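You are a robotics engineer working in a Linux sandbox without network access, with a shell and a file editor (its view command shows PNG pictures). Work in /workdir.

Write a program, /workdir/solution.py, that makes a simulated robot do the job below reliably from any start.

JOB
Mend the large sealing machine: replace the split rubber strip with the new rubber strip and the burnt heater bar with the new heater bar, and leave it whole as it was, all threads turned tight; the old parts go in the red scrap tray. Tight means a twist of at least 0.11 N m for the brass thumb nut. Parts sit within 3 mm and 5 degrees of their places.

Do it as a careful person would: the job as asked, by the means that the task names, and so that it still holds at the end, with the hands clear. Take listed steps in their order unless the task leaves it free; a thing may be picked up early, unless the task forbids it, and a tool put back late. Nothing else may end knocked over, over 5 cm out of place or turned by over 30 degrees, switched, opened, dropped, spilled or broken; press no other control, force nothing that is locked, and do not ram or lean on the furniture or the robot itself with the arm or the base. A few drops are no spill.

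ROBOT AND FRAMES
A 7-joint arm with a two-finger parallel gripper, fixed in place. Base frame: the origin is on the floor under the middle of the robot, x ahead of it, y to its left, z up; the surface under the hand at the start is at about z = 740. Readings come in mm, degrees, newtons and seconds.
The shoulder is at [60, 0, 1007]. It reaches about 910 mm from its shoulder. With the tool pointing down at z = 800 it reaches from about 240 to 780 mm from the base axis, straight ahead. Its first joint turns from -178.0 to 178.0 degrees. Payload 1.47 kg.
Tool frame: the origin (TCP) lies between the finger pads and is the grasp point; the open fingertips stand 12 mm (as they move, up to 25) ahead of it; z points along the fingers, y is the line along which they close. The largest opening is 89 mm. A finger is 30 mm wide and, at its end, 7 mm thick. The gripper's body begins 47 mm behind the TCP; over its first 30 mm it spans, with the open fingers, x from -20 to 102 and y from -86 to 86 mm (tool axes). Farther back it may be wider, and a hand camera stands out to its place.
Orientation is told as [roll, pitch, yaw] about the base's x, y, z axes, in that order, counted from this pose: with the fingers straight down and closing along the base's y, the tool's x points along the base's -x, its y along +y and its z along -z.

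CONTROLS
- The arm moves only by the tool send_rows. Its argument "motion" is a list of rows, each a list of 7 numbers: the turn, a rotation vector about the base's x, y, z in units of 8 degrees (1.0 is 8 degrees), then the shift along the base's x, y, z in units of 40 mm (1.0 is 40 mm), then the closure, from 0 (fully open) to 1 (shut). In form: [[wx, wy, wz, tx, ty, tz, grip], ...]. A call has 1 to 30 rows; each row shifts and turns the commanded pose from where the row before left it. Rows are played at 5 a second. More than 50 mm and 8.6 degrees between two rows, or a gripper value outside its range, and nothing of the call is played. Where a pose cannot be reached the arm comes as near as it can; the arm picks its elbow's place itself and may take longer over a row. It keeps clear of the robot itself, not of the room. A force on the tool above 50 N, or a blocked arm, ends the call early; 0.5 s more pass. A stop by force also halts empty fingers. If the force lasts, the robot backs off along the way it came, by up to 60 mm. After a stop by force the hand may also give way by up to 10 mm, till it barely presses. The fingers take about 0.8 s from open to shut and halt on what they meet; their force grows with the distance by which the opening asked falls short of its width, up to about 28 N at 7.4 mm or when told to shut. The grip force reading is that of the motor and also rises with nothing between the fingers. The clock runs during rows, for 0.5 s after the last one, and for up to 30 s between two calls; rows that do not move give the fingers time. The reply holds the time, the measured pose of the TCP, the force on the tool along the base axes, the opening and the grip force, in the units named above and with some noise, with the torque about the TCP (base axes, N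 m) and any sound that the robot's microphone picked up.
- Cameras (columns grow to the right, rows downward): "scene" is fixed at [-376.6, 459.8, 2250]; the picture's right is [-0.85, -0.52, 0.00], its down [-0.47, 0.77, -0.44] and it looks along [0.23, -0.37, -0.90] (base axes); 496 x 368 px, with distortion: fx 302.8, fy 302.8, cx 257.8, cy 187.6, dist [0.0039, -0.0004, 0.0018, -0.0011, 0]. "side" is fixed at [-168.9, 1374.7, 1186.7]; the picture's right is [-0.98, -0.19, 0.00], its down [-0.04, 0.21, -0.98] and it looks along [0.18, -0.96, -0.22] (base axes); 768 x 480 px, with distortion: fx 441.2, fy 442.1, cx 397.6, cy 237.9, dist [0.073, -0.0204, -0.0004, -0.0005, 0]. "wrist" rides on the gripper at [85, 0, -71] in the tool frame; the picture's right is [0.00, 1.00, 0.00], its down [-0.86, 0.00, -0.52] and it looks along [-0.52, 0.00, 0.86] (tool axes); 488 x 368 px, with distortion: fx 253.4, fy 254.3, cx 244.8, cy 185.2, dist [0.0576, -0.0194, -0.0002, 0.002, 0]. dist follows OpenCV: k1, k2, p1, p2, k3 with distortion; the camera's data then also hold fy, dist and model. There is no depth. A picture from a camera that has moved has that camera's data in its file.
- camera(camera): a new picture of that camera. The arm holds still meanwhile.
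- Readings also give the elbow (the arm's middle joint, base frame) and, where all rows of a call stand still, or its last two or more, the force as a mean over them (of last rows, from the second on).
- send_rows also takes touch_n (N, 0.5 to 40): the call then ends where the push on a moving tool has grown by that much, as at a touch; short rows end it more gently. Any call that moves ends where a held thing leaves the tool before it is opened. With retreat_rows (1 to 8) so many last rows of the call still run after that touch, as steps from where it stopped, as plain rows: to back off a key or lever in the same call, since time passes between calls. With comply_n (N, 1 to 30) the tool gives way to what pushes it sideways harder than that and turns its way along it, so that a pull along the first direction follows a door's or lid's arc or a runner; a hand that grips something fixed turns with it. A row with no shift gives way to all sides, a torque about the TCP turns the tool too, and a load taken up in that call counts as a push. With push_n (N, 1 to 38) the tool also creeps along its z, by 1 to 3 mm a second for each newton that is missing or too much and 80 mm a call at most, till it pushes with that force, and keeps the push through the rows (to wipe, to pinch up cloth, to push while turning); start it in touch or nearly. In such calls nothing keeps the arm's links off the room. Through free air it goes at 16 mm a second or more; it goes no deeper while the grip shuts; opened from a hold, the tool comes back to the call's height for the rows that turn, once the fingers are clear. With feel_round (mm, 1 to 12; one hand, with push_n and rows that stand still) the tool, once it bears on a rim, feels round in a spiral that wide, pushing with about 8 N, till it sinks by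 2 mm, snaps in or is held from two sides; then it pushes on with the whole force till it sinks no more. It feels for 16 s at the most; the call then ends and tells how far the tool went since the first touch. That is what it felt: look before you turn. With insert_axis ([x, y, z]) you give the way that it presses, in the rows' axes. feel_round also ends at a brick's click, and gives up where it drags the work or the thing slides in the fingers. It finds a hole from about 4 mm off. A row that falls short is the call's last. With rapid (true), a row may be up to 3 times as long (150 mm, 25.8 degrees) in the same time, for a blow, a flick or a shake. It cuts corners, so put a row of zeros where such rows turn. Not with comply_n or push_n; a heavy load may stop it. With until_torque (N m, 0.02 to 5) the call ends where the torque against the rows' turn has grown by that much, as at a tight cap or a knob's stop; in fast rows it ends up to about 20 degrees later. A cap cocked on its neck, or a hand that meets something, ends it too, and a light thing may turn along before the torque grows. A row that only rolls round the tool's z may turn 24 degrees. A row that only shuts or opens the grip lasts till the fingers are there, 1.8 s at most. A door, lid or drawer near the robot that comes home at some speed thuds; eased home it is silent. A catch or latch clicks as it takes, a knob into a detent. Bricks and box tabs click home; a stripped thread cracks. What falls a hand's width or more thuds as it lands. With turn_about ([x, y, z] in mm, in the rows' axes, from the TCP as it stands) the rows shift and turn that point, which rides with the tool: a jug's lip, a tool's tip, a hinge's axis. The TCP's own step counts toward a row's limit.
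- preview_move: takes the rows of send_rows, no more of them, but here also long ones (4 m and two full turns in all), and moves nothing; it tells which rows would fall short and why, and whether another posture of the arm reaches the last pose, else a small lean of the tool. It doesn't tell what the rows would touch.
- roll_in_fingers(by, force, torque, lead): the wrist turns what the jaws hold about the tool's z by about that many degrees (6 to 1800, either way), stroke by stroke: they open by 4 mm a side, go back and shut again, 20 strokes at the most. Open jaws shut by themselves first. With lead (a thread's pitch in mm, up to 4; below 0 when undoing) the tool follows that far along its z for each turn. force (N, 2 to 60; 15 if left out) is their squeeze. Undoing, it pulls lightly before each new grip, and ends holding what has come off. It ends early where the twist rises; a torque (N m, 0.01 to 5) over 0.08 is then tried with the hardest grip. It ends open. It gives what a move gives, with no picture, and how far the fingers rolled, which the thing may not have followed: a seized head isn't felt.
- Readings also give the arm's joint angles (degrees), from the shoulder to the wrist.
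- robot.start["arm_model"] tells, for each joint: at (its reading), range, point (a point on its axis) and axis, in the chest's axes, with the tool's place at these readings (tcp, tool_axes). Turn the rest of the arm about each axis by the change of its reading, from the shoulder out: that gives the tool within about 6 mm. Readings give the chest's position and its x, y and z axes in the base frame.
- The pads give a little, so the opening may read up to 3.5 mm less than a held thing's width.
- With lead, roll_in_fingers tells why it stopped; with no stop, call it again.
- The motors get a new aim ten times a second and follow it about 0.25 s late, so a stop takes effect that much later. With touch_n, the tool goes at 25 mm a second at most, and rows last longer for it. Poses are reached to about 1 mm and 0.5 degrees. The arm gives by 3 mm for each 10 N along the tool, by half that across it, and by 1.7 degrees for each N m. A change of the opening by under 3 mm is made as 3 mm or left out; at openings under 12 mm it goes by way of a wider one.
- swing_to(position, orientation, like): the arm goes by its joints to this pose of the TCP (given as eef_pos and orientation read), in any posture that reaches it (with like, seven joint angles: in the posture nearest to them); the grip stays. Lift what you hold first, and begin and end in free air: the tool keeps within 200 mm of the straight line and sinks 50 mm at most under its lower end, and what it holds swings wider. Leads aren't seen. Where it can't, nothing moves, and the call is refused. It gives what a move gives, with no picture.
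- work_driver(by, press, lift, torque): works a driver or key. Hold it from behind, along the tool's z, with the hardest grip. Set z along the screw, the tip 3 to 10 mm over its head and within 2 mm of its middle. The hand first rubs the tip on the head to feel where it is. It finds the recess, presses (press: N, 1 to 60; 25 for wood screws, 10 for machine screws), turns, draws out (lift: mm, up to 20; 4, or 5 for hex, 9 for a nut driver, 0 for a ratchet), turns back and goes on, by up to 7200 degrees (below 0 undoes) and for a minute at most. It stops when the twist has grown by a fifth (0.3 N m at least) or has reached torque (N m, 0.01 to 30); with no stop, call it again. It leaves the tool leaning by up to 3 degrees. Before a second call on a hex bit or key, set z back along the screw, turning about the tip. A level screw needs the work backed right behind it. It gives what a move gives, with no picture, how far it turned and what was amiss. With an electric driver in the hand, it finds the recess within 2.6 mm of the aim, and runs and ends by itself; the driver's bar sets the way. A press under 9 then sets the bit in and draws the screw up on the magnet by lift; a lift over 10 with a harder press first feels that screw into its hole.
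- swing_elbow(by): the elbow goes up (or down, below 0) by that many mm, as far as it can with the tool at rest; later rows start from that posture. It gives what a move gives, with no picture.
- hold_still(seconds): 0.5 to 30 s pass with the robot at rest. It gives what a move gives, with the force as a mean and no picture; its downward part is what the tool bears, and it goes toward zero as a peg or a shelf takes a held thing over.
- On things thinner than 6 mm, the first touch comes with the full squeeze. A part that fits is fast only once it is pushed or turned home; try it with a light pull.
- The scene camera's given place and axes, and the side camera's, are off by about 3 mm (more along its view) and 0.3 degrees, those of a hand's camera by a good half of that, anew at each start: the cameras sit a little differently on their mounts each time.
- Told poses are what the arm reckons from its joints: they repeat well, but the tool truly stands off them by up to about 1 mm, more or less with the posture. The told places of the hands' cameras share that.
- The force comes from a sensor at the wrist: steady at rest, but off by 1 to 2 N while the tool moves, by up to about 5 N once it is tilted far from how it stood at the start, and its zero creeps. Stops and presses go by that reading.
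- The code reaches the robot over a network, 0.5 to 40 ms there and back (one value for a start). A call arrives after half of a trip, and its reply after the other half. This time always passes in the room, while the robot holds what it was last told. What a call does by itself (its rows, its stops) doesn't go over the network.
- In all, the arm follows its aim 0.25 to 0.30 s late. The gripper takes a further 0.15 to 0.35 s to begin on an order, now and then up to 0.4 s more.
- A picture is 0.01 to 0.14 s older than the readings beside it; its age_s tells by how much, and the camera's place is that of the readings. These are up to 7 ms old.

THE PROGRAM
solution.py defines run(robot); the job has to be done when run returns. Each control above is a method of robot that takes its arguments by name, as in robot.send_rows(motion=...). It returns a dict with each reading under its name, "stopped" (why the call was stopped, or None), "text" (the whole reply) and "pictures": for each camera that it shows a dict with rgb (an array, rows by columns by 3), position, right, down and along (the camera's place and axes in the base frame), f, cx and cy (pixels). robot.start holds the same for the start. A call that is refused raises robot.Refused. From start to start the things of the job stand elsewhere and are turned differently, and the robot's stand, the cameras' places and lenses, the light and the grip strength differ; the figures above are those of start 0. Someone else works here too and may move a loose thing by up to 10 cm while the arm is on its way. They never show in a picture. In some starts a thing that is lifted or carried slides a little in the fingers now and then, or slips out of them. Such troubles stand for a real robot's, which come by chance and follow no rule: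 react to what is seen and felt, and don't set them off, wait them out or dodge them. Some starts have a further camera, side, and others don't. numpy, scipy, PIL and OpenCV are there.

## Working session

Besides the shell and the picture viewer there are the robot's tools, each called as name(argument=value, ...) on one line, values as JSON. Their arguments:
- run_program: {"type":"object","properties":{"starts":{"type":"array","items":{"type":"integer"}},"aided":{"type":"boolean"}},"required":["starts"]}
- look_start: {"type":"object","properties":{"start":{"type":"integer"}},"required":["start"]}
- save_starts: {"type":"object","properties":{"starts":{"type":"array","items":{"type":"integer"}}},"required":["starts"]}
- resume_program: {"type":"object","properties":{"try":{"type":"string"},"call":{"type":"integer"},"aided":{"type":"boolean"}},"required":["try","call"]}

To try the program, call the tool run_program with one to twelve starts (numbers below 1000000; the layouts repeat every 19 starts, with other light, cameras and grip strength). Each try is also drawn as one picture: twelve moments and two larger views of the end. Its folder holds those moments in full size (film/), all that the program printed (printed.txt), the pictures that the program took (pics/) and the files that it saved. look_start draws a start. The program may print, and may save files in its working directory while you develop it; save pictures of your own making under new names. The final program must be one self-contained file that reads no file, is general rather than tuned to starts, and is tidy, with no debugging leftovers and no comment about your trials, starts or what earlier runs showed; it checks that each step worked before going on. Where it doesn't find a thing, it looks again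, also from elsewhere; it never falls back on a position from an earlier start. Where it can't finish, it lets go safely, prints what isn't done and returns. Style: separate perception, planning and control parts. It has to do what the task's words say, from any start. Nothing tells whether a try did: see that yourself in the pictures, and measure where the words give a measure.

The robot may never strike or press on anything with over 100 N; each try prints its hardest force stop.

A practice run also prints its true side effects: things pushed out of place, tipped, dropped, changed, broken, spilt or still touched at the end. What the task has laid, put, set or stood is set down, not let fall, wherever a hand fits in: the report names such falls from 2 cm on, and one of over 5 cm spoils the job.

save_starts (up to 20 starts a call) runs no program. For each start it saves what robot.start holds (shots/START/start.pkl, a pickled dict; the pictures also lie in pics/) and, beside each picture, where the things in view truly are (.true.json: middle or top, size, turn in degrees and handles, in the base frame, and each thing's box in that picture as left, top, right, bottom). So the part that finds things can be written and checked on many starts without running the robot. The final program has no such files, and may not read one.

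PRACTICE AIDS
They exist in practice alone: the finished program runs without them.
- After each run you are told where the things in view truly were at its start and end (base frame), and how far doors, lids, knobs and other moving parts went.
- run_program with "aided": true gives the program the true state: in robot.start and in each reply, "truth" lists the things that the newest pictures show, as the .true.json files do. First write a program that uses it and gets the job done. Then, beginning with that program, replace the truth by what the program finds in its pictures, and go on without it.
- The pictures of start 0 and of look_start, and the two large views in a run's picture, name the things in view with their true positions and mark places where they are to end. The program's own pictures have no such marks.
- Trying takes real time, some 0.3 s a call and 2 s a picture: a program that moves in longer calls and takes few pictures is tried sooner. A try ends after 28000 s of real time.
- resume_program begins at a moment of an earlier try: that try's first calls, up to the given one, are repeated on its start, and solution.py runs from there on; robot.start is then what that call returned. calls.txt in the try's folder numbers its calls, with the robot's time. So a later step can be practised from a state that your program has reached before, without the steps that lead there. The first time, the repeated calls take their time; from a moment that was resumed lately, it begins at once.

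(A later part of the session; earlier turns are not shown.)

```bash
cd /workdir && awk '/STEP 2/{p=1} p' runs/024_start16/log.txt | grep -v "  fit v" | cut -c1-190 | head -100 | grep -vE "> follow|view "
```

```text
STEP 2 at call 66
> fit_strip
 > fetch new strip
  . #67 2r d[0.0 0.0 0.0] t127 p 564.8 1.2 833.3 o -0.1 0.1 -170.8 F 0.2 -0.1 0.1 T 0.02 0.03 0.00 w 40.1 q7 -9   
  . #68 10r d[-153.0 93.7 -27.4] t130 p 411.6 95.0 805.2 o 0.1 -0.1 -156.9 F 0.2 -0.1 0.0 T 0.03 0.02 0.01 w 40.1 q7 -8   
  . #69 2r d[0.0 0.0 0.0] t131 p 411.9 95.0 805.5 o 0.1 0.0 -156.9 F 0.1 -0.3 0.1 T 0.04 0.02 0.01 w 40.1 q7 -8   
  < follow 0.3 new strip 495.0 130.0 739.9 y22.9 foot 1 TRUE 495 130 745 y23 t90 740 751
  . #71 30r d[90.3 235.5 11.5] t138 p 502.1 330.9 817.2 o 0.0 -0.2 56.3 F -0.2 -0.1 -0.1 T 0.03 -0.03 0.01 w 40.1 q7 156   
  . #72 8r d[75.4 -165.4 -11.1] t140 p 577.9 164.6 806.0 o -0.1 0.0 37.5 F 0.2 -0.2 0.2 T 0.04 0.02 0.01 w 40.1 q7 152   
  . #73 2r d[0.0 0.0 0.0] t141 p 577.9 164.8 806.3 o -0.1 -0.1 37.5 F 0.1 -0.3 0.2 T 0.05 0.01 0.01 w 40.1 q7 152   
  < follow 0.8 new strip 495.2 130.3 740.1 y23.1 foot 1 TRUE 495 130 745 y23 t90 740 751
  > tip_over new strip
   . #75 2r d[0.0 0.0 0.0] t143 p 577.9 164.7 806.2 o -0.1 -0.1 37.5 F 0.0 -0.2 0.0 T 0.04 0.00 0.00 w 25.9 q7 152   
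   . #76 30r d[-51.3 -237.9 10.8] t149 p 526.4 -73.4 816.4 o 0.1 -0.1 -163.9 F 0.1 -0.1 0.1 T 0.02 0.01 0.00 w 25.9 q7 -26   
   . #77 15r d[0.0 0.0 73.5] t153 p 526.1 -73.2 890.0 o -0.1 0.1 -92.7 F 0.2 -0.3 -0.2 T 0.06 0.02 0.00 w 25.9 q7 -96   
   . #78 2r d[0.0 0.0 0.0] t154 p 526.2 -73.2 889.9 o -0.1 0.1 -92.7 F 0.1 -0.2 -0.1 T 0.04 0.01 0.00 w 25.9 q7 -96   
   < follow 3.2 scrap tray 569.8 -23.7 740.4 y8.7 foot 0 TRUE 569 -24 751 y-81 t0 740 762
   . #80 2r d[1.3 1.4 0.5] t155 p 527.9 -71.7 891.1 o -0.1 0.1 -92.7 F 0.1 -0.1 -0.2 T 0.02 0.00 0.00 w 25.9 q7 -96   
   . #81 2r d[0.0 0.0 0.0] t156 p 527.8 -71.7 891.1 o -0.1 0.1 -92.7 F -0.1 -0.2 -0.2 T 0.02 -0.02 0.00 w 25.9 q7 -96   
   < follow 0.1 scrap tray 569.6 -23.7 740.4 y8.7 foot 0 TRUE 569 -24 751 y-81 t0 740 762
   > pick new strip
    . #83 2r d[0.0 0.0 0.0] t157 p 527.8 -71.7 891.1 o -0.1 0.1 -92.7 F -0.1 -0.1 0.0 T 0.02 -0.02 0.00 w 25.9 q7 -96   
    . #84 24r d[-32.5 202.0 -78.2] t162 p 495.2 130.1 811.9 o 0.1 0.0 -156.8 F 0.1 -0.2 0.3 T 0.04 0.00 0.01 w 25.9 q7 -5   
    . #85 2r d[0.0 0.0 0.0] t164 p 495.3 130.1 812.0 o 0.1 0.0 -156.8 F 0.1 -0.1 0.1 T 0.02 0.01 0.01 w 25.9 q7 -5   
    < follow 0.5 new strip 495.2 130.2 740.1 y23.0 foot 1 TRUE 495 130 745 y23 t90 740 751
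    . #87 2r d[-0.0 0.2 0.9] t165 p 495.3 131.3 813.1 o 0.1 0.0 -156.8 F 0.1 -0.2 -0.1 T 0.04 0.01 0.01 w 25.9 q7 -5   
    . #88 2r d[0.0 0.0 0.0] t166 p 495.3 131.2 813.0 o 0.1 0.0 -156.8 F 0.0 -0.3 0.0 T 0.05 -0.01 0.01 w 25.9 q7 -5   
    < follow 0.4 new strip 495.2 130.2 740.1 y23.0 foot 1 TRUE 495 130 745 y23 t90 740 751
    . #90 2r d[0.0 0.0 0.0] t168 p 495.3 131.2 813.0 o 0.1 0.0 -156.8 F 0.2 -0.2 0.0 T 0.04 0.02 0.01 w 22.1 q7 -5   
    . #91 2r d[-0.2 -1.0 -32.1] t169 p 495.5 129.6 781.1 o 0.1 -0.1 -157.3 F 0.1 -0.3 0.1 T 0.05 0.00 0.00 w 22.1 q7 -4   
    . #92 10r d[0.0 0.0 -12.2] touch t171 p 495.6 129.5 768.8 o 0.1 0.0 -157.3 F 0.1 -0.1 0.1 T 0.02 0.01 0.01 w 22.1 q7 -4   
    . #93 2r d[0.0 0.0 0.0] t173 p 495.6 129.5 768.7 o 0.1 0.0 -157.3 F 0.1 -0.2 0.1 T 0.04 0.01 0.01 w 13.7 q7 -4   
    . #94 3r d[0.0 0.0 12.0] t174 p 495.4 129.5 780.8 o 0.1 0.0 -157.3 F 0.2 -0.4 -0.1 T 0.07 0.02 0.00 w 13.7 q7 -4   TRUE 496 130 758 y23 t90 752 763
  > lay_on_tray 3.0
   . #95 28r d[147.2 -168.2 39.8] t180 p 642.9 -38.3 820.7 o 0.1 -0.2 -81.5 F 0.3 -0.3 -0.1 T 0.04 0.04 0.01 w 13.7 q7 -96   TRUE 643 -38 797 y99 t90 792 803
   . #96 2r d[0.0 0.0 0.0] t181 p 642.9 -38.3 820.6 o 0.1 -0.2 -81.5 F 0.2 -0.2 -0.2 T 0.04 0.02 0.00 w 13.7 q7 -96   TRUE 643 -38 797 y98 t90 791 803
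   < follow 2.3 scrap tray 569.5 -23.6 740.5 y8.8 foot 0 TRUE 569 -24 751 y-81 t0 740 762
   . #98 2r d[-0.4 -0.2 -7.4] t182 p 641.9 -38.5 813.4 o 0.1 -0.2 -81.0 F 0.2 -0.3 -0.3 T 0.05 0.02 0.00 w 13.7 q7 -96   TRUE 642 -39 790 y99 t90 784 796
   > set_down 3.0
    . #99 19r d[0.0 0.0 -26.2] touch t186 p 642.6 -38.9 790.9 o 0.1 -0.1 -81.0 F 0.2 -0.1 0.6 T 0.07 0.02 0.00 w 13.7 q7 -96 stopped in row 18: the force on the tool chan  TRUE 643 -39 768 y
    . #100 2r d[0.0 0.0 0.0] t188 p 642.6 -38.9 791.0 o 0.1 -0.1 -81.0 F 0.2 -0.1 0.2 T 0.02 0.02 0.00 w 20.4 q7 -96   
    . #101 2r d[0.0 0.0 20.0] t189 p 642.8 -38.5 810.6 o 0.1 -0.1 -81.0 F 0.3 -0.2 -0.1 T 0.04 0.04 0.00 w 20.4 q7 -96   
  . #102 2r d[0.0 0.0 0.0] t190 p 642.9 -38.5 810.6 o 0.1 -0.1 -81.0 F 0.1 -0.1 -0.2 T 0.02 0.01 0.00 w 39.6 q7 -96   
  . #103 8r d[13.9 -89.5 18.0] t192 p 656.3 -128.3 828.9 o 0.1 0.2 -81.1 F 0.3 -0.2 -0.1 T 0.03 0.04 0.00 w 39.6 q7 -106   
  . #104 2r d[0.0 0.0 0.0] t193 p 656.3 -128.3 828.9 o 0.1 0.2 -81.1 F 0.2 -0.2 -0.1 T 0.03 0.02 0.00 w 39.6 q7 -106   
  < follow 1.0 new strip 642.0 -38.4 762.6 y98.9 foot 1 TRUE 642 -39 767 y99 t90 762 773
  . #106 30r d[-169.2 491.9 -0.3] t200 p 487.5 362.3 828.9 o -0.3 0.0 177.1 F 0.3 -0.1 -0.2 T 0.01 0.03 0.00 w 39.6 q7 46   
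  . #107 23r d[141.5 -313.8 0.0] t205 p 628.1 49.1 828.9 o -0.2 -0.2 99.2 F 0.4 -0.2 -0.3 T 0.03 0.06 0.00 w 39.6 q7 80   
  . #108 2r d[0.0 0.0 0.0] t206 p 628.1 49.1 829.0 o -0.2 -0.2 99.1 F 0.4 -0.2 -0.3 T 0.02 0.05 0.00 w 39.6 q7 80   
  < follow 0.8 new strip 642.1 -38.8 762.3 y99.0 foot 1 TRUE 642 -39 767 y99 t90 762 773
  > tip_over new strip
   . #110 2r d[0.0 0.0 0.0] t208 p 628.1 49.1 829.0 o -0.2 -0.2 99.1 F 0.4 -0.1 -0.4 T 0.01 0.05 0.00 w 25.7 q7 80   
   . #111 30r d[-100.9 -120.8 0.0] t215 p 527.6 -71.7 828.9 o 0.3 0.0 -92.4 F 0.3 -0.2 -0.1 T 0.04 0.05 0.00 w 25.7 q7 -96   
   . #112 5r d[0.0 0.0 61.5] t216 p 526.6 -71.7 889.9 o 0.3 0.0 -92.5 F 0.4 -0.1 -0.1 T 0.03 0.05 0.00 w 25.7 q7 -96   
   . #113 2r d[0.0 0.0 0.0] t217 p 526.6 -71.7 889.8 o 0.3 0.0 -92.5 F 0.3 -0.3 -0.2 T 0.05 0.04 -0.01 w 25.7 q7 -96   
   < follow 0.3 scrap tray 570.9 -23.5 742.1 y9.0 foot 0 TRUE 569 -24 751 y-81 t0 740 762
   > pick new strip 8.100000000000001
    . #115 2r d[0.0 0.0 0.0] t218 p 526.6 -71.7 889.8 o 0.3 0.0 -92.5 F 0.3 -0.2 -0.1 T 0.05 0.04 0.00 w 25.7 q7 -96   
    . #116 30r d[115.5 32.9 -55.8] t225 p 642.8 -38.6 834.5 o -0.3 0.1 99.0 F 0.4 -0.2 -0.1 T 0.04 0.05 0.00 w 25.7 q7 64   
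    . #117 4r d[0.0 0.0 0.0] t226 p 642.8 -38.6 834.5 o -0.3 0.1 99.0 F 0.5 -0.2 -0.1 T 0.04 0.07 0.00 w 25.7 q7 64   
    . #118 2r d[0.0 0.0 0.0] t227 p 642.8 -38.7 834.5 o -0.3 0.1 99.0 F 0.4 -0.2 0.0 T 0.04 0.05 0.00 w 25.7 q7 64   
    < follow 0.9 new strip 642.1 -38.8 762.0 y99.0 foot 1 TRUE 642 -39 767 y99 t90 762 773
    . #120 2r d[-0.7 -0.1 -0.5] t229 p 642.0 -39.0 833.4 o 0.2 0.1 99.0 F 0.4 -0.1 0.1 T 0.03 0.05 0.00 w 25.7 q7 64   
    . #121 2r d[0.0 0.0 0.0] t230 p 641.9 -38.9 833.4 o 0.2 0.1 99.0 F 0.3 -0.2 -0.2 T 0.04 0.03 0.00 w 25.7 q7 64   
    < follow 0.1 new strip 642.1 -38.8 761.9 y99.0 foot 1 TRUE 642 -39 767 y99 t90 762 773
    . #123 2r d[0.0 0.0 0.0] t232 p 642.0 -38.9 833.4 o 0.2 0.1 99.0 F 0.3 -0.3 0.1 T 0.05 0.05 0.00 w 21.6 q7 64   
    . #124 2r d[0.1 0.1 -31.8] t233 p 642.5 -39.1 801.9 o 0.2 0.1 99.0 F 0.0 -0.5 -0.1 T 0.08 0.00 0.00 w 21.6 q7 63   
    . #125 10r d[0.0 0.0 -12.3] touch t235 p 642.4 -38.6 789.7 o 0.2 0.1 99.0 F 0.2 -0.2 -0.1 T 0.03 0.02 0.00 w 21.6 q7 63   
    . #126 2r d[0.0 0.0 0.0] t237 p 642.4 -38.6 789.7 o 0.2 0.1 99.0 F 0.3 -0.1 0.0 T 0.03 0.03 0.00 w 13.7 q7 63   
    . #127 3r d[0.0 0.0 12.0] t238 p 642.1 -39.0 801.5 o 0.2 0.1 99.0 F 0.3 -0.2 -0.5 T 0.03 0.05 0.00 w 13.7 q7 63   TRUE 642 -39 779 y99 t90 774 785
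   . #128 2r d[2.0 0.8 17.6] t239 p 644.5 -37.8 819.1 o -0.3 0.1 99.1 F 0.2 -0.1 -0.6 T 0.02 0.03 0.00 w 13.7 q7 64   TRUE 644 -38 797 y99 t90 791 803
   . #129 9r d[-19.8 -3.3 -24.3] t242 p 623.9 -41.2 794.9 o -61.5 -0.2 99.1 F -0.1 -0.8 0.0 T 0.09 0.09 0.11 w 13.7 q7 29   TRUE 643 -38 784 y99 t29 775 794
   . #130 19r d[0.0 0.0 -18.0] touch t246 p 624.2 -41.4 780.8 o -61.6 -0.2 99.1 F 0.4 -0.6 0.6 T 0.07 0.08 0.11 w 13.7 q7 29 stopped in row 17: the force on the tool chan  TRUE 643 -38 770 y
   . #131 2r d[0.0 0.0 0.0] t247 p 624.2 -41.3 780.8 o -61.6 -0.2 99.1 F 0.2 -0.6 0.1 T 0.09 0.08 0.11 w 18.5 q7 29   
   . #132 11r d[-17.8 -2.8 0.0] t250 p 606.3 -44.1 781.2 o -61.6 -0.2 99.1 F 0.3 -0.6 0.2 T 0.09 0.08 0.10 w 18.5 q7 29   
   . #133 3r d[0.0 0.0 50.0] t251 p 606.2 -44.2 830.8 o -61.6 -0.2 99.1 F 0.2 -0.6 0.0 T 0.09 0.05 0.10 w 18.5 q7 32   
```

```bash
cd /workdir && grep -E "< touch_top|STEP (3|8|10|12)|> rub" runs/024_start{3,5,10,11}/log.txt | cut -c10-100 | awk -F'log.txt:' '{a[$1]=a[$1] " |" $2} END{for(k in a) print k, a[k]}' | sed 's/< touch_top//g; s/  */ /g'; grep -n -B14 -A22 "not down" runs/024_start11/log.txt | cut -c1-170
```

```text
start10/ |STEP 3 at call 105 | -0.18 | -0.22 |STEP 8 at call 315 | 2.35 | -0.19 | -0.25 |STEP 10 at call 361 | 0.75 |STEP 12 at call 440 | 0.70
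start11/ |STEP 3 at call 119 | 0.05 | 0.15 |STEP 8 at call 340 | 2.86 | 0.41 | 0.16 |STEP 10 at call 386 | 1.22 |STEP 12 at call 485 | 1.55 | 1.35
start3/ |STEP 3 at call 138 | 0.19 | 0.11 |STEP 8 at call 335 | 1.87 | -0.12 | -0.23 |STEP 10 at call 376 | 0.66 |STEP 12 at call 457 | 0.58
start5/ |STEP 3 at call 130 | 0.03 | 0.27 |STEP 8 at call 322 | 0.70 | 2.65 | 0.00 | 0.25 |STEP 10 at call 365 | 1.17 |STEP 12 at call 438 | 1.48
763- . #515 2r d[0.0 0.0 0.0] t924 p 415.5 481.1 803.8 o 0.0 -0.1 13.6 F 0.1 2.6 -0.4 T 0.04 -0.01 0.02 w 20.7 q7 -119   
764- . #516 13r d[0.0 0.0 -0.5] until t927 p 415.3 481.0 803.5 o -0.4 0.0 154.6 F -0.2 1.0 -0.2 T 0.10 -0.04 -0.09 w 20.7 q7 80 stopped in row 10: the torque grew by the 
765- . #517 2r d[0.0 0.0 0.0] t928 p 415.4 481.0 803.4 o -0.4 0.0 147.3 F -0.3 0.3 0.1 T -0.07 0.01 0.16 w 20.7 q7 86   
766- . #518 2r d[0.0 0.0 0.0] t929 p 415.4 481.0 803.4 o -0.4 -0.1 139.5 F 0.2 0.7 -0.4 T 0.04 -0.02 0.23 w 20.7 q7 93   
767- . #519 2r d[0.0 0.0 0.0] t930 p 415.3 481.1 803.4 o -0.4 -0.1 131.3 F 0.0 0.2 -0.4 T 0.00 0.02 0.21 w 20.4 q7 101   
768- . #520 2r d[0.0 0.0 0.0] t931 p 415.4 481.2 803.4 o -0.4 -0.1 123.6 F -0.7 0.0 -0.1 T -0.03 -0.05 0.25 w 20.7 q7 108   
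769- . #521 2r d[0.0 0.0 0.0] t932 p 415.4 481.3 803.4 o -0.4 -0.1 115.4 F 0.0 0.4 -0.2 T -0.03 0.03 0.16 w 20.7 q7 115   
770- . #522 2r d[0.0 0.0 0.0] t933 p 415.4 481.3 803.5 o -0.4 -0.1 114.9 F -0.2 0.1 -0.2 T -0.01 -0.04 0.00 w 29.6 q7 116   
771- > touch_top 21.0 -122.0
772-  . #523 2r d[0.0 0.0 15.5] t934 p 415.3 481.4 819.2 o -0.4 -0.1 114.9 F 0.1 -0.1 -0.3 T 0.02 0.00 0.00 w 29.6 q7 116   
773-  . #524 2r d[0.0 0.0 0.0] t936 p 415.4 481.4 819.2 o -0.4 -0.1 114.9 F 0.0 -0.1 -0.2 T 0.02 -0.01 0.00 w 0.0 q7 116   
774-  . #525 9r d[-0.9 0.1 -4.2] t938 p 414.3 480.6 814.6 o 0.1 -0.1 85.3 F -0.1 0.3 -0.2 T -0.05 -0.02 0.00 w 0.0 q7 143   
775-  . #526 9r d[0.0 0.0 -10.6] touch t940 p 414.4 481.1 808.5 o 0.1 -0.1 85.3 F 0.0 0.0 0.0 T -0.02 -0.01 0.00 w 0.0 q7 143 stopped in row 7: the force on the tool chan
776- < touch_top 1.55
777:PRINT the nut is not down on the bar
778-> tighten_nut -1
779- . #527 2r d[0.0 0.0 0.0] t942 p 414.5 481.1 808.5 o 0.1 -0.1 85.3 F -0.2 0.1 -0.6 T -0.01 -0.04 0.01 w 28.9 q7 143   
780- . #528 14r d[0.0 0.0 0.0] t945 p 414.8 481.0 808.6 o -0.1 -0.2 13.5 F 0.0 0.0 -0.3 T 0.01 -0.03 0.00 w 28.9 q7 -120   
781- . #529 2r d[0.9 -0.4 -5.1] t946 p 415.0 481.0 803.8 o -0.1 -0.1 13.4 F -0.2 -0.1 -0.4 T 0.02 -0.05 0.00 w 28.9 q7 -119   
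782- . #530 2r d[0.0 0.0 0.0] t947 p 415.0 481.2 803.8 o -0.1 -0.2 13.4 F -0.1 0.9 -0.3 T -0.03 -0.02 0.03 w 20.7 q7 -119   
783- . #531 13r d[0.0 0.0 -0.5] until t948 p 415.3 481.3 803.8 o 0.0 0.1 12.8 F 0.5 0.8 -0.3 T 0.07 0.05 -0.17 w 20.7 q7 -119 stopped in row 1: the torque grew by the amo
784- . #532 2r d[0.0 0.0 0.0] t949 p 415.1 481.3 803.8 o 0.0 0.1 6.0 F -0.2 -0.8 0.3 T 0.03 -0.03 0.24 w 20.7 q7 -113   
785- . #533 2r d[0.0 0.0 0.0] t950 p 414.9 481.4 803.8 o 0.0 0.1 -2.2 F -0.2 0.5 -0.3 T 0.06 0.01 0.14 w 20.7 q7 -105   
786- . #534 2r d[0.0 0.0 0.0] t951 p 415.3 481.4 803.8 o 0.0 0.1 -10.1 F 0.1 0.4 -0.2 T 0.19 -0.06 0.19 w 20.7 q7 -98   
787- . #535 2r d[0.0 0.0 0.0] t952 p 415.6 481.4 803.5 o 0.1 0.1 -18.1 F 0.2 -0.1 0.0 T -0.06 -0.01 0.22 w 20.7 q7 -91   
788- . #536 2r d[0.0 0.0 0.0] t953 p 414.7 482.3 803.5 o -0.3 -0.1 -26.3 F -1.1 1.5 -0.4 T 0.01 0.02 0.14 w 20.7 q7 -83   
789- . #537 2r d[0.0 0.0 0.0] t954 p 415.6 481.4 803.6 o 0.0 0.0 -34.2 F 0.6 3.7 -0.3 T 0.12 0.01 0.20 w 20.7 q7 -76   
790- . #538 2r d[0.0 0.0 0.0] t955 p 415.0 481.9 803.4 o 0.2 0.1 -42.4 F 0.5 3.6 -0.4 T 0.05 0.02 0.23 w 20.7 q7 -69   
791- . #539 2r d[0.0 0.0 0.0] t956 p 415.2 481.4 803.3 o 0.0 -0.2 -42.7 F 0.1 -0.1 -0.3 T 0.02 0.01 0.01 w 29.6 q7 -68   
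792- > touch_top 21.0 -122.0
793-  . #540 2r d[0.0 0.0 15.7] t957 p 414.8 481.4 819.8 o 0.0 -0.2 -42.6 F -0.1 -0.1 -0.5 T 0.01 -0.02 0.00 w 29.6 q7 -69   
794-  . #541 2r d[0.0 0.0 0.0] t958 p 414.8 481.5 819.8 o 0.0 -0.2 -42.6 F -0.1 0.0 -0.6 T 0.00 -0.02 0.00 w 0.0 q7 -69   
795-  . #542 16r d[-0.3 -0.0 -4.8] t962 p 414.9 481.1 814.2 o -0.2 0.1 -94.8 F -0.3 -0.2 0.0 T 0.02 -0.06 0.00 w 0.0 q7 -21   
796-  . #543 8r d[0.0 0.0 -10.2] touch t964 p 415.1 481.2 808.3 o -0.2 0.1 -94.8 F -0.3 -0.4 0.3 T 0.04 -0.03 0.00 w 0.0 q7 -21 stopped in row 6: the force on the tool ch
797- < touch_top 1.35
798-PRINT A nut is tight, at 0.20 N m.
799-> withdraw
```

```bash
cd /workdir && awk '/#133 /{p=1} p' runs/024_start16/log.txt | cut -c1-170 | grep -vE "> follow|view |2r d\[0.0 0.0 0.0\].*w (39|25)|fit v[0-9]+ n[2-9]" | head -90
```

```text
   . #133 3r d[0.0 0.0 50.0] t251 p 606.2 -44.2 830.8 o -61.6 -0.2 99.1 F 0.2 -0.6 0.0 T 0.09 0.05 0.10 w 18.5 q7 32   
   . #134 9r d[37.9 6.0 3.3] t254 p 643.7 -37.8 834.6 o 0.0 -0.1 98.9 F 0.3 -0.1 -0.2 T 0.02 0.03 0.00 w 18.5 q7 72   
  . #136 8r d[-16.5 88.0 -4.4] t257 p 627.7 50.1 829.7 o 0.0 -0.1 98.9 F 0.3 -0.1 -0.2 T 0.03 0.03 0.00 w 39.6 q7 82   
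     fit v28 n1 foot0 0.87 1.00 m0.33 z764.1 
     fit v28 n1 foot1 0.50 0.68 m2.55 z764.1 
     fit v28 n1 foot-1 0.47 0.50 m3.36 z764.1 
     fit v28 n1 foot2 0.89 0.71 m1.49 z764.0 
     fit v28 n1 foot0 0.87 1.00 m0.33 z764.1 
     fit v28 n1 foot1 0.50 0.68 m2.54 z764.1 
     fit v28 n1 foot-1 0.46 0.68 m2.71 z764.1 
     fit v28 n1 foot2 0.89 0.71 m1.48 z764.0 
  < follow 4.7 new strip 639.2 -40.2 764.1 y-79.7 foot 0 TRUE 639 -39 769 y100 t0 762 776
  . #139 2r d[-4.5 -1.8 0.3] t260 p 623.1 47.8 829.5 o 0.0 -0.1 100.1 F 0.1 -0.2 -0.1 T 0.04 0.01 0.00 w 39.6 q7 80   
     fit v29 n1 foot0 0.88 1.00 m0.37 z764.0 
     fit v29 n1 foot1 0.48 0.68 m2.72 z764.1 
     fit v29 n1 foot-1 0.22 0.68 m3.23 z764.1 
     fit v29 n1 foot2 0.87 0.82 m1.45 z764.0 
  < follow 0.4 new strip 639.2 -40.4 764.0 y-79.7 foot 0 TRUE 639 -39 769 y100 t0 762 776
  . #142 30r d[-136.1 315.6 0.0] t268 p 486.9 364.5 830.2 o 0.0 0.1 -118.4 F 0.5 0.1 -0.1 T 0.00 0.07 0.00 w 39.6 q7 -12   
  . #143 23r d[168.2 -492.4 0.6] t273 p 654.9 -128.6 829.3 o 0.1 0.1 -79.4 F 0.2 -0.1 -0.1 T 0.02 0.02 0.00 w 39.6 q7 -105   
     fit v30 n1 foot0 0.84 1.00 m0.59 z763.9 
     fit v30 n1 foot1 0.53 0.68 m2.62 z764.0 
     fit v30 n1 foot-1 0.17 0.68 m3.39 z764.0 
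     fit v30 n1 foot2 0.67 0.82 m2.10 z764.0 
     fit v30 n1 foot0 0.84 1.00 m0.59 z764.0 
     fit v30 n1 foot1 0.53 0.68 m2.61 z764.0 
     fit v30 n1 foot-1 0.17 0.68 m3.39 z764.0 
     fit v30 n1 foot2 0.67 0.82 m2.02 z764.0 
  < follow 2.7 new strip 638.6 -37.7 764.0 y-79.6 foot 0 TRUE 639 -39 769 y100 t0 762 776
  . #146 2r d[-0.0 2.3 0.6] t275 p 655.5 -126.4 830.6 o 0.1 0.1 -79.4 F 0.2 -0.2 -0.1 T 0.05 0.02 0.00 w 39.6 q7 -105   
     fit v31 n1 foot0 0.91 1.00 m0.54 z763.9 
     fit v31 n1 foot1 0.53 0.73 m2.29 z764.0 
     fit v31 n1 foot-1 0.22 0.68 m3.31 z764.0 
     fit v31 n1 foot2 0.70 0.82 m1.75 z763.9 
  < follow 0.6 new strip 638.7 -37.3 763.9 y-79.7 foot 0 TRUE 639 -39 769 y100 t0 762 776
  . #149 30r d[-168.4 490.1 -0.7] t283 p 486.0 363.7 829.0 o 0.0 -0.2 170.7 F 0.6 0.1 -0.2 T 0.00 0.08 0.00 w 39.6 q7 53   
  . #150 22r d[135.3 -312.8 0.0] t288 p 621.4 50.3 829.3 o 0.0 0.0 100.2 F 0.2 -0.2 -0.1 T 0.04 0.03 -0.01 w 39.6 q7 80   
     fit v32 n1 foot0 0.89 1.00 m0.36 z763.8 
     fit v32 n1 foot1 0.22 0.68 m3.15 z763.9 
     fit v32 n1 foot-1 0.28 0.64 m3.21 z763.9 
     fit v32 n1 foot2 0.89 0.71 m1.57 z763.8 
     fit v32 n1 foot0 0.89 1.00 m0.36 z763.8 
     fit v32 n1 foot1 0.21 0.68 m3.15 z763.9 
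     fit v32 n1 foot-1 0.28 0.64 m3.21 z763.9 
     fit v32 n1 foot2 0.89 0.88 m1.40 z763.8 
  < follow 3.0 new strip 639.3 -40.2 763.8 y-79.7 foot 0 TRUE 639 -39 769 y100 t0 762 776
  . #153 2r d[1.8 -2.0 0.5] t290 p 622.9 48.6 829.5 o 0.0 0.0 100.2 F 0.3 -0.4 -0.3 T 0.06 0.03 0.00 w 39.6 q7 80   
     fit v33 n1 foot0 0.87 1.00 m0.35 z763.8 
     fit v33 n1 foot1 0.22 0.68 m3.24 z763.8 
     fit v33 n1 foot-1 0.49 0.68 m2.60 z763.8 
     fit v33 n1 foot2 0.89 0.76 m1.34 z763.8 
  < follow 0.4 new strip 639.1 -40.4 763.8 y-79.7 foot 0 TRUE 639 -39 769 y100 t0 762 776
  . #156 30r d[-135.8 314.9 0.0] t298 p 486.5 363.7 829.4 o 0.1 0.0 -118.4 F 0.4 0.1 0.0 T 0.00 0.05 0.00 w 39.6 q7 -12   
  . #157 23r d[168.4 -492.3 0.3] t303 p 654.3 -129.4 829.4 o -0.1 -0.1 -79.7 F 0.2 -0.1 -0.2 T 0.03 0.03 0.00 w 39.6 q7 -104   
     fit v34 n1 foot0 0.91 1.00 m0.53 z763.8 
     fit v34 n1 foot1 0.54 0.68 m2.57 z763.8 
     fit v34 n1 foot-1 0.24 0.64 m3.34 z763.8 
     fit v34 n1 foot2 0.73 0.71 m2.07 z763.8 
     fit v34 n1 foot0 0.91 1.00 m0.54 z763.8 
     fit v34 n1 foot1 0.54 0.68 m2.56 z763.8 
     fit v34 n1 foot-1 0.21 0.64 m3.36 z763.8 
     fit v34 n1 foot2 0.73 0.71 m2.02 z763.8 
  < follow 2.8 new strip 638.9 -37.6 763.8 y-79.6 foot 0 TRUE 639 -39 769 y100 t0 762 776
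  . #160 2r d[0.8 3.2 0.3] t305 p 655.7 -125.8 830.4 o -0.1 -0.1 -79.7 F 0.3 -0.3 -0.3 T 0.05 0.03 0.00 w 39.6 q7 -104   
     fit v35 n1 foot0 0.96 1.00 m0.47 z763.8 
     fit v35 n1 foot1 0.50 0.68 m2.55 z763.8 
     fit v35 n1 foot-1 0.22 0.68 m3.34 z763.8 
     fit v35 n1 foot2 0.67 0.82 m1.83 z763.8 
  < follow 0.2 new strip 638.8 -37.6 763.7 y-79.6 foot 0 TRUE 639 -39 769 y100 t0 762 776
  . #163 30r d[-168.6 489.5 -0.6] t313 p 487.0 364.1 830.1 o 0.1 -0.1 170.9 F 0.4 -0.3 -0.4 T 0.05 0.05 0.00 w 39.6 q7 53   
  . #164 22r d[135.6 -312.6 0.0] t318 p 622.7 51.7 830.1 o 0.1 0.0 100.5 F 0.2 -0.2 -0.3 T 0.03 0.02 -0.01 w 39.6 q7 80   
     fit v36 n1 foot0 0.90 1.00 m0.29 z763.7 
     fit v36 n1 foot1 0.24 0.68 m3.07 z763.7 
     fit v36 n1 foot-1 0.29 0.68 m2.98 z763.7 
     fit v36 n1 foot2 0.88 0.94 m1.09 z763.7 
  < follow 2.3 new strip 638.8 -38.0 763.4 y-79.6 foot 0 TRUE 639 -39 769 y100 t0 762 776
  > pick new strip
   . #167 2r d[0.0 0.0 0.0] t321 p 622.7 51.7 830.2 o 0.1 0.0 100.5 F 0.1 -0.1 -0.2 T 0.01 0.01 0.00 w 26.4 q7 80   
   . #168 8r d[20.3 -112.3 9.2] t324 p 643.1 -60.3 839.0 o 0.1 0.0 100.5 F 0.4 -0.3 -0.4 T 0.05 0.06 0.00 w 26.4 q7 68   
   . #169 2r d[0.0 0.0 0.0] t324 p 643.1 -60.3 839.1 o 0.1 0.0 100.5 F 0.2 -0.2 -0.4 T 0.04 0.03 -0.01 w 26.4 q7 68   
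      fit v37 n1 foot0 0.70 0.52 m2.88 z763.4 
      fit v37 n1 foot1 0.43 0.75 m2.59 z763.5 
      fit v37 n1 foot-1 0.40 0.66 m3.06 z763.4 
      fit v37 n1 foot2 0.70 0.50 m3.01 z763.3 
   < follow inf new strip 638.8 -38.0 763.4 y-79.6 foot 0 TRUE 639 -39 769 y100 t0 762 776
   > find new strip
    . #171 30r d[-47.5 -25.0 120.9] t331 p 594.3 -85.1 959.9 o 0.0 0.1 -93.8 F -0.1 0.1 -0.4 T 0.00 -0.01 0.00 w 26.4 q7 -92   
    . #172 3r d[0.0 0.0 0.0] t332 p 595.6 -84.9 959.8 o 0.0 0.0 -93.8 F 0.3 -0.2 -0.3 T 0.03 0.04 -0.01 w 26.4 q7 -92   
    . #173 2r d[0.0 0.0 0.0] t333 p 595.6 -85.0 959.8 o 0.0 0.0 -93.8 F 0.3 -0.2 -0.2 T 0.03 0.04 0.00 w 26.4 q7 -92   
    > spot 200
```

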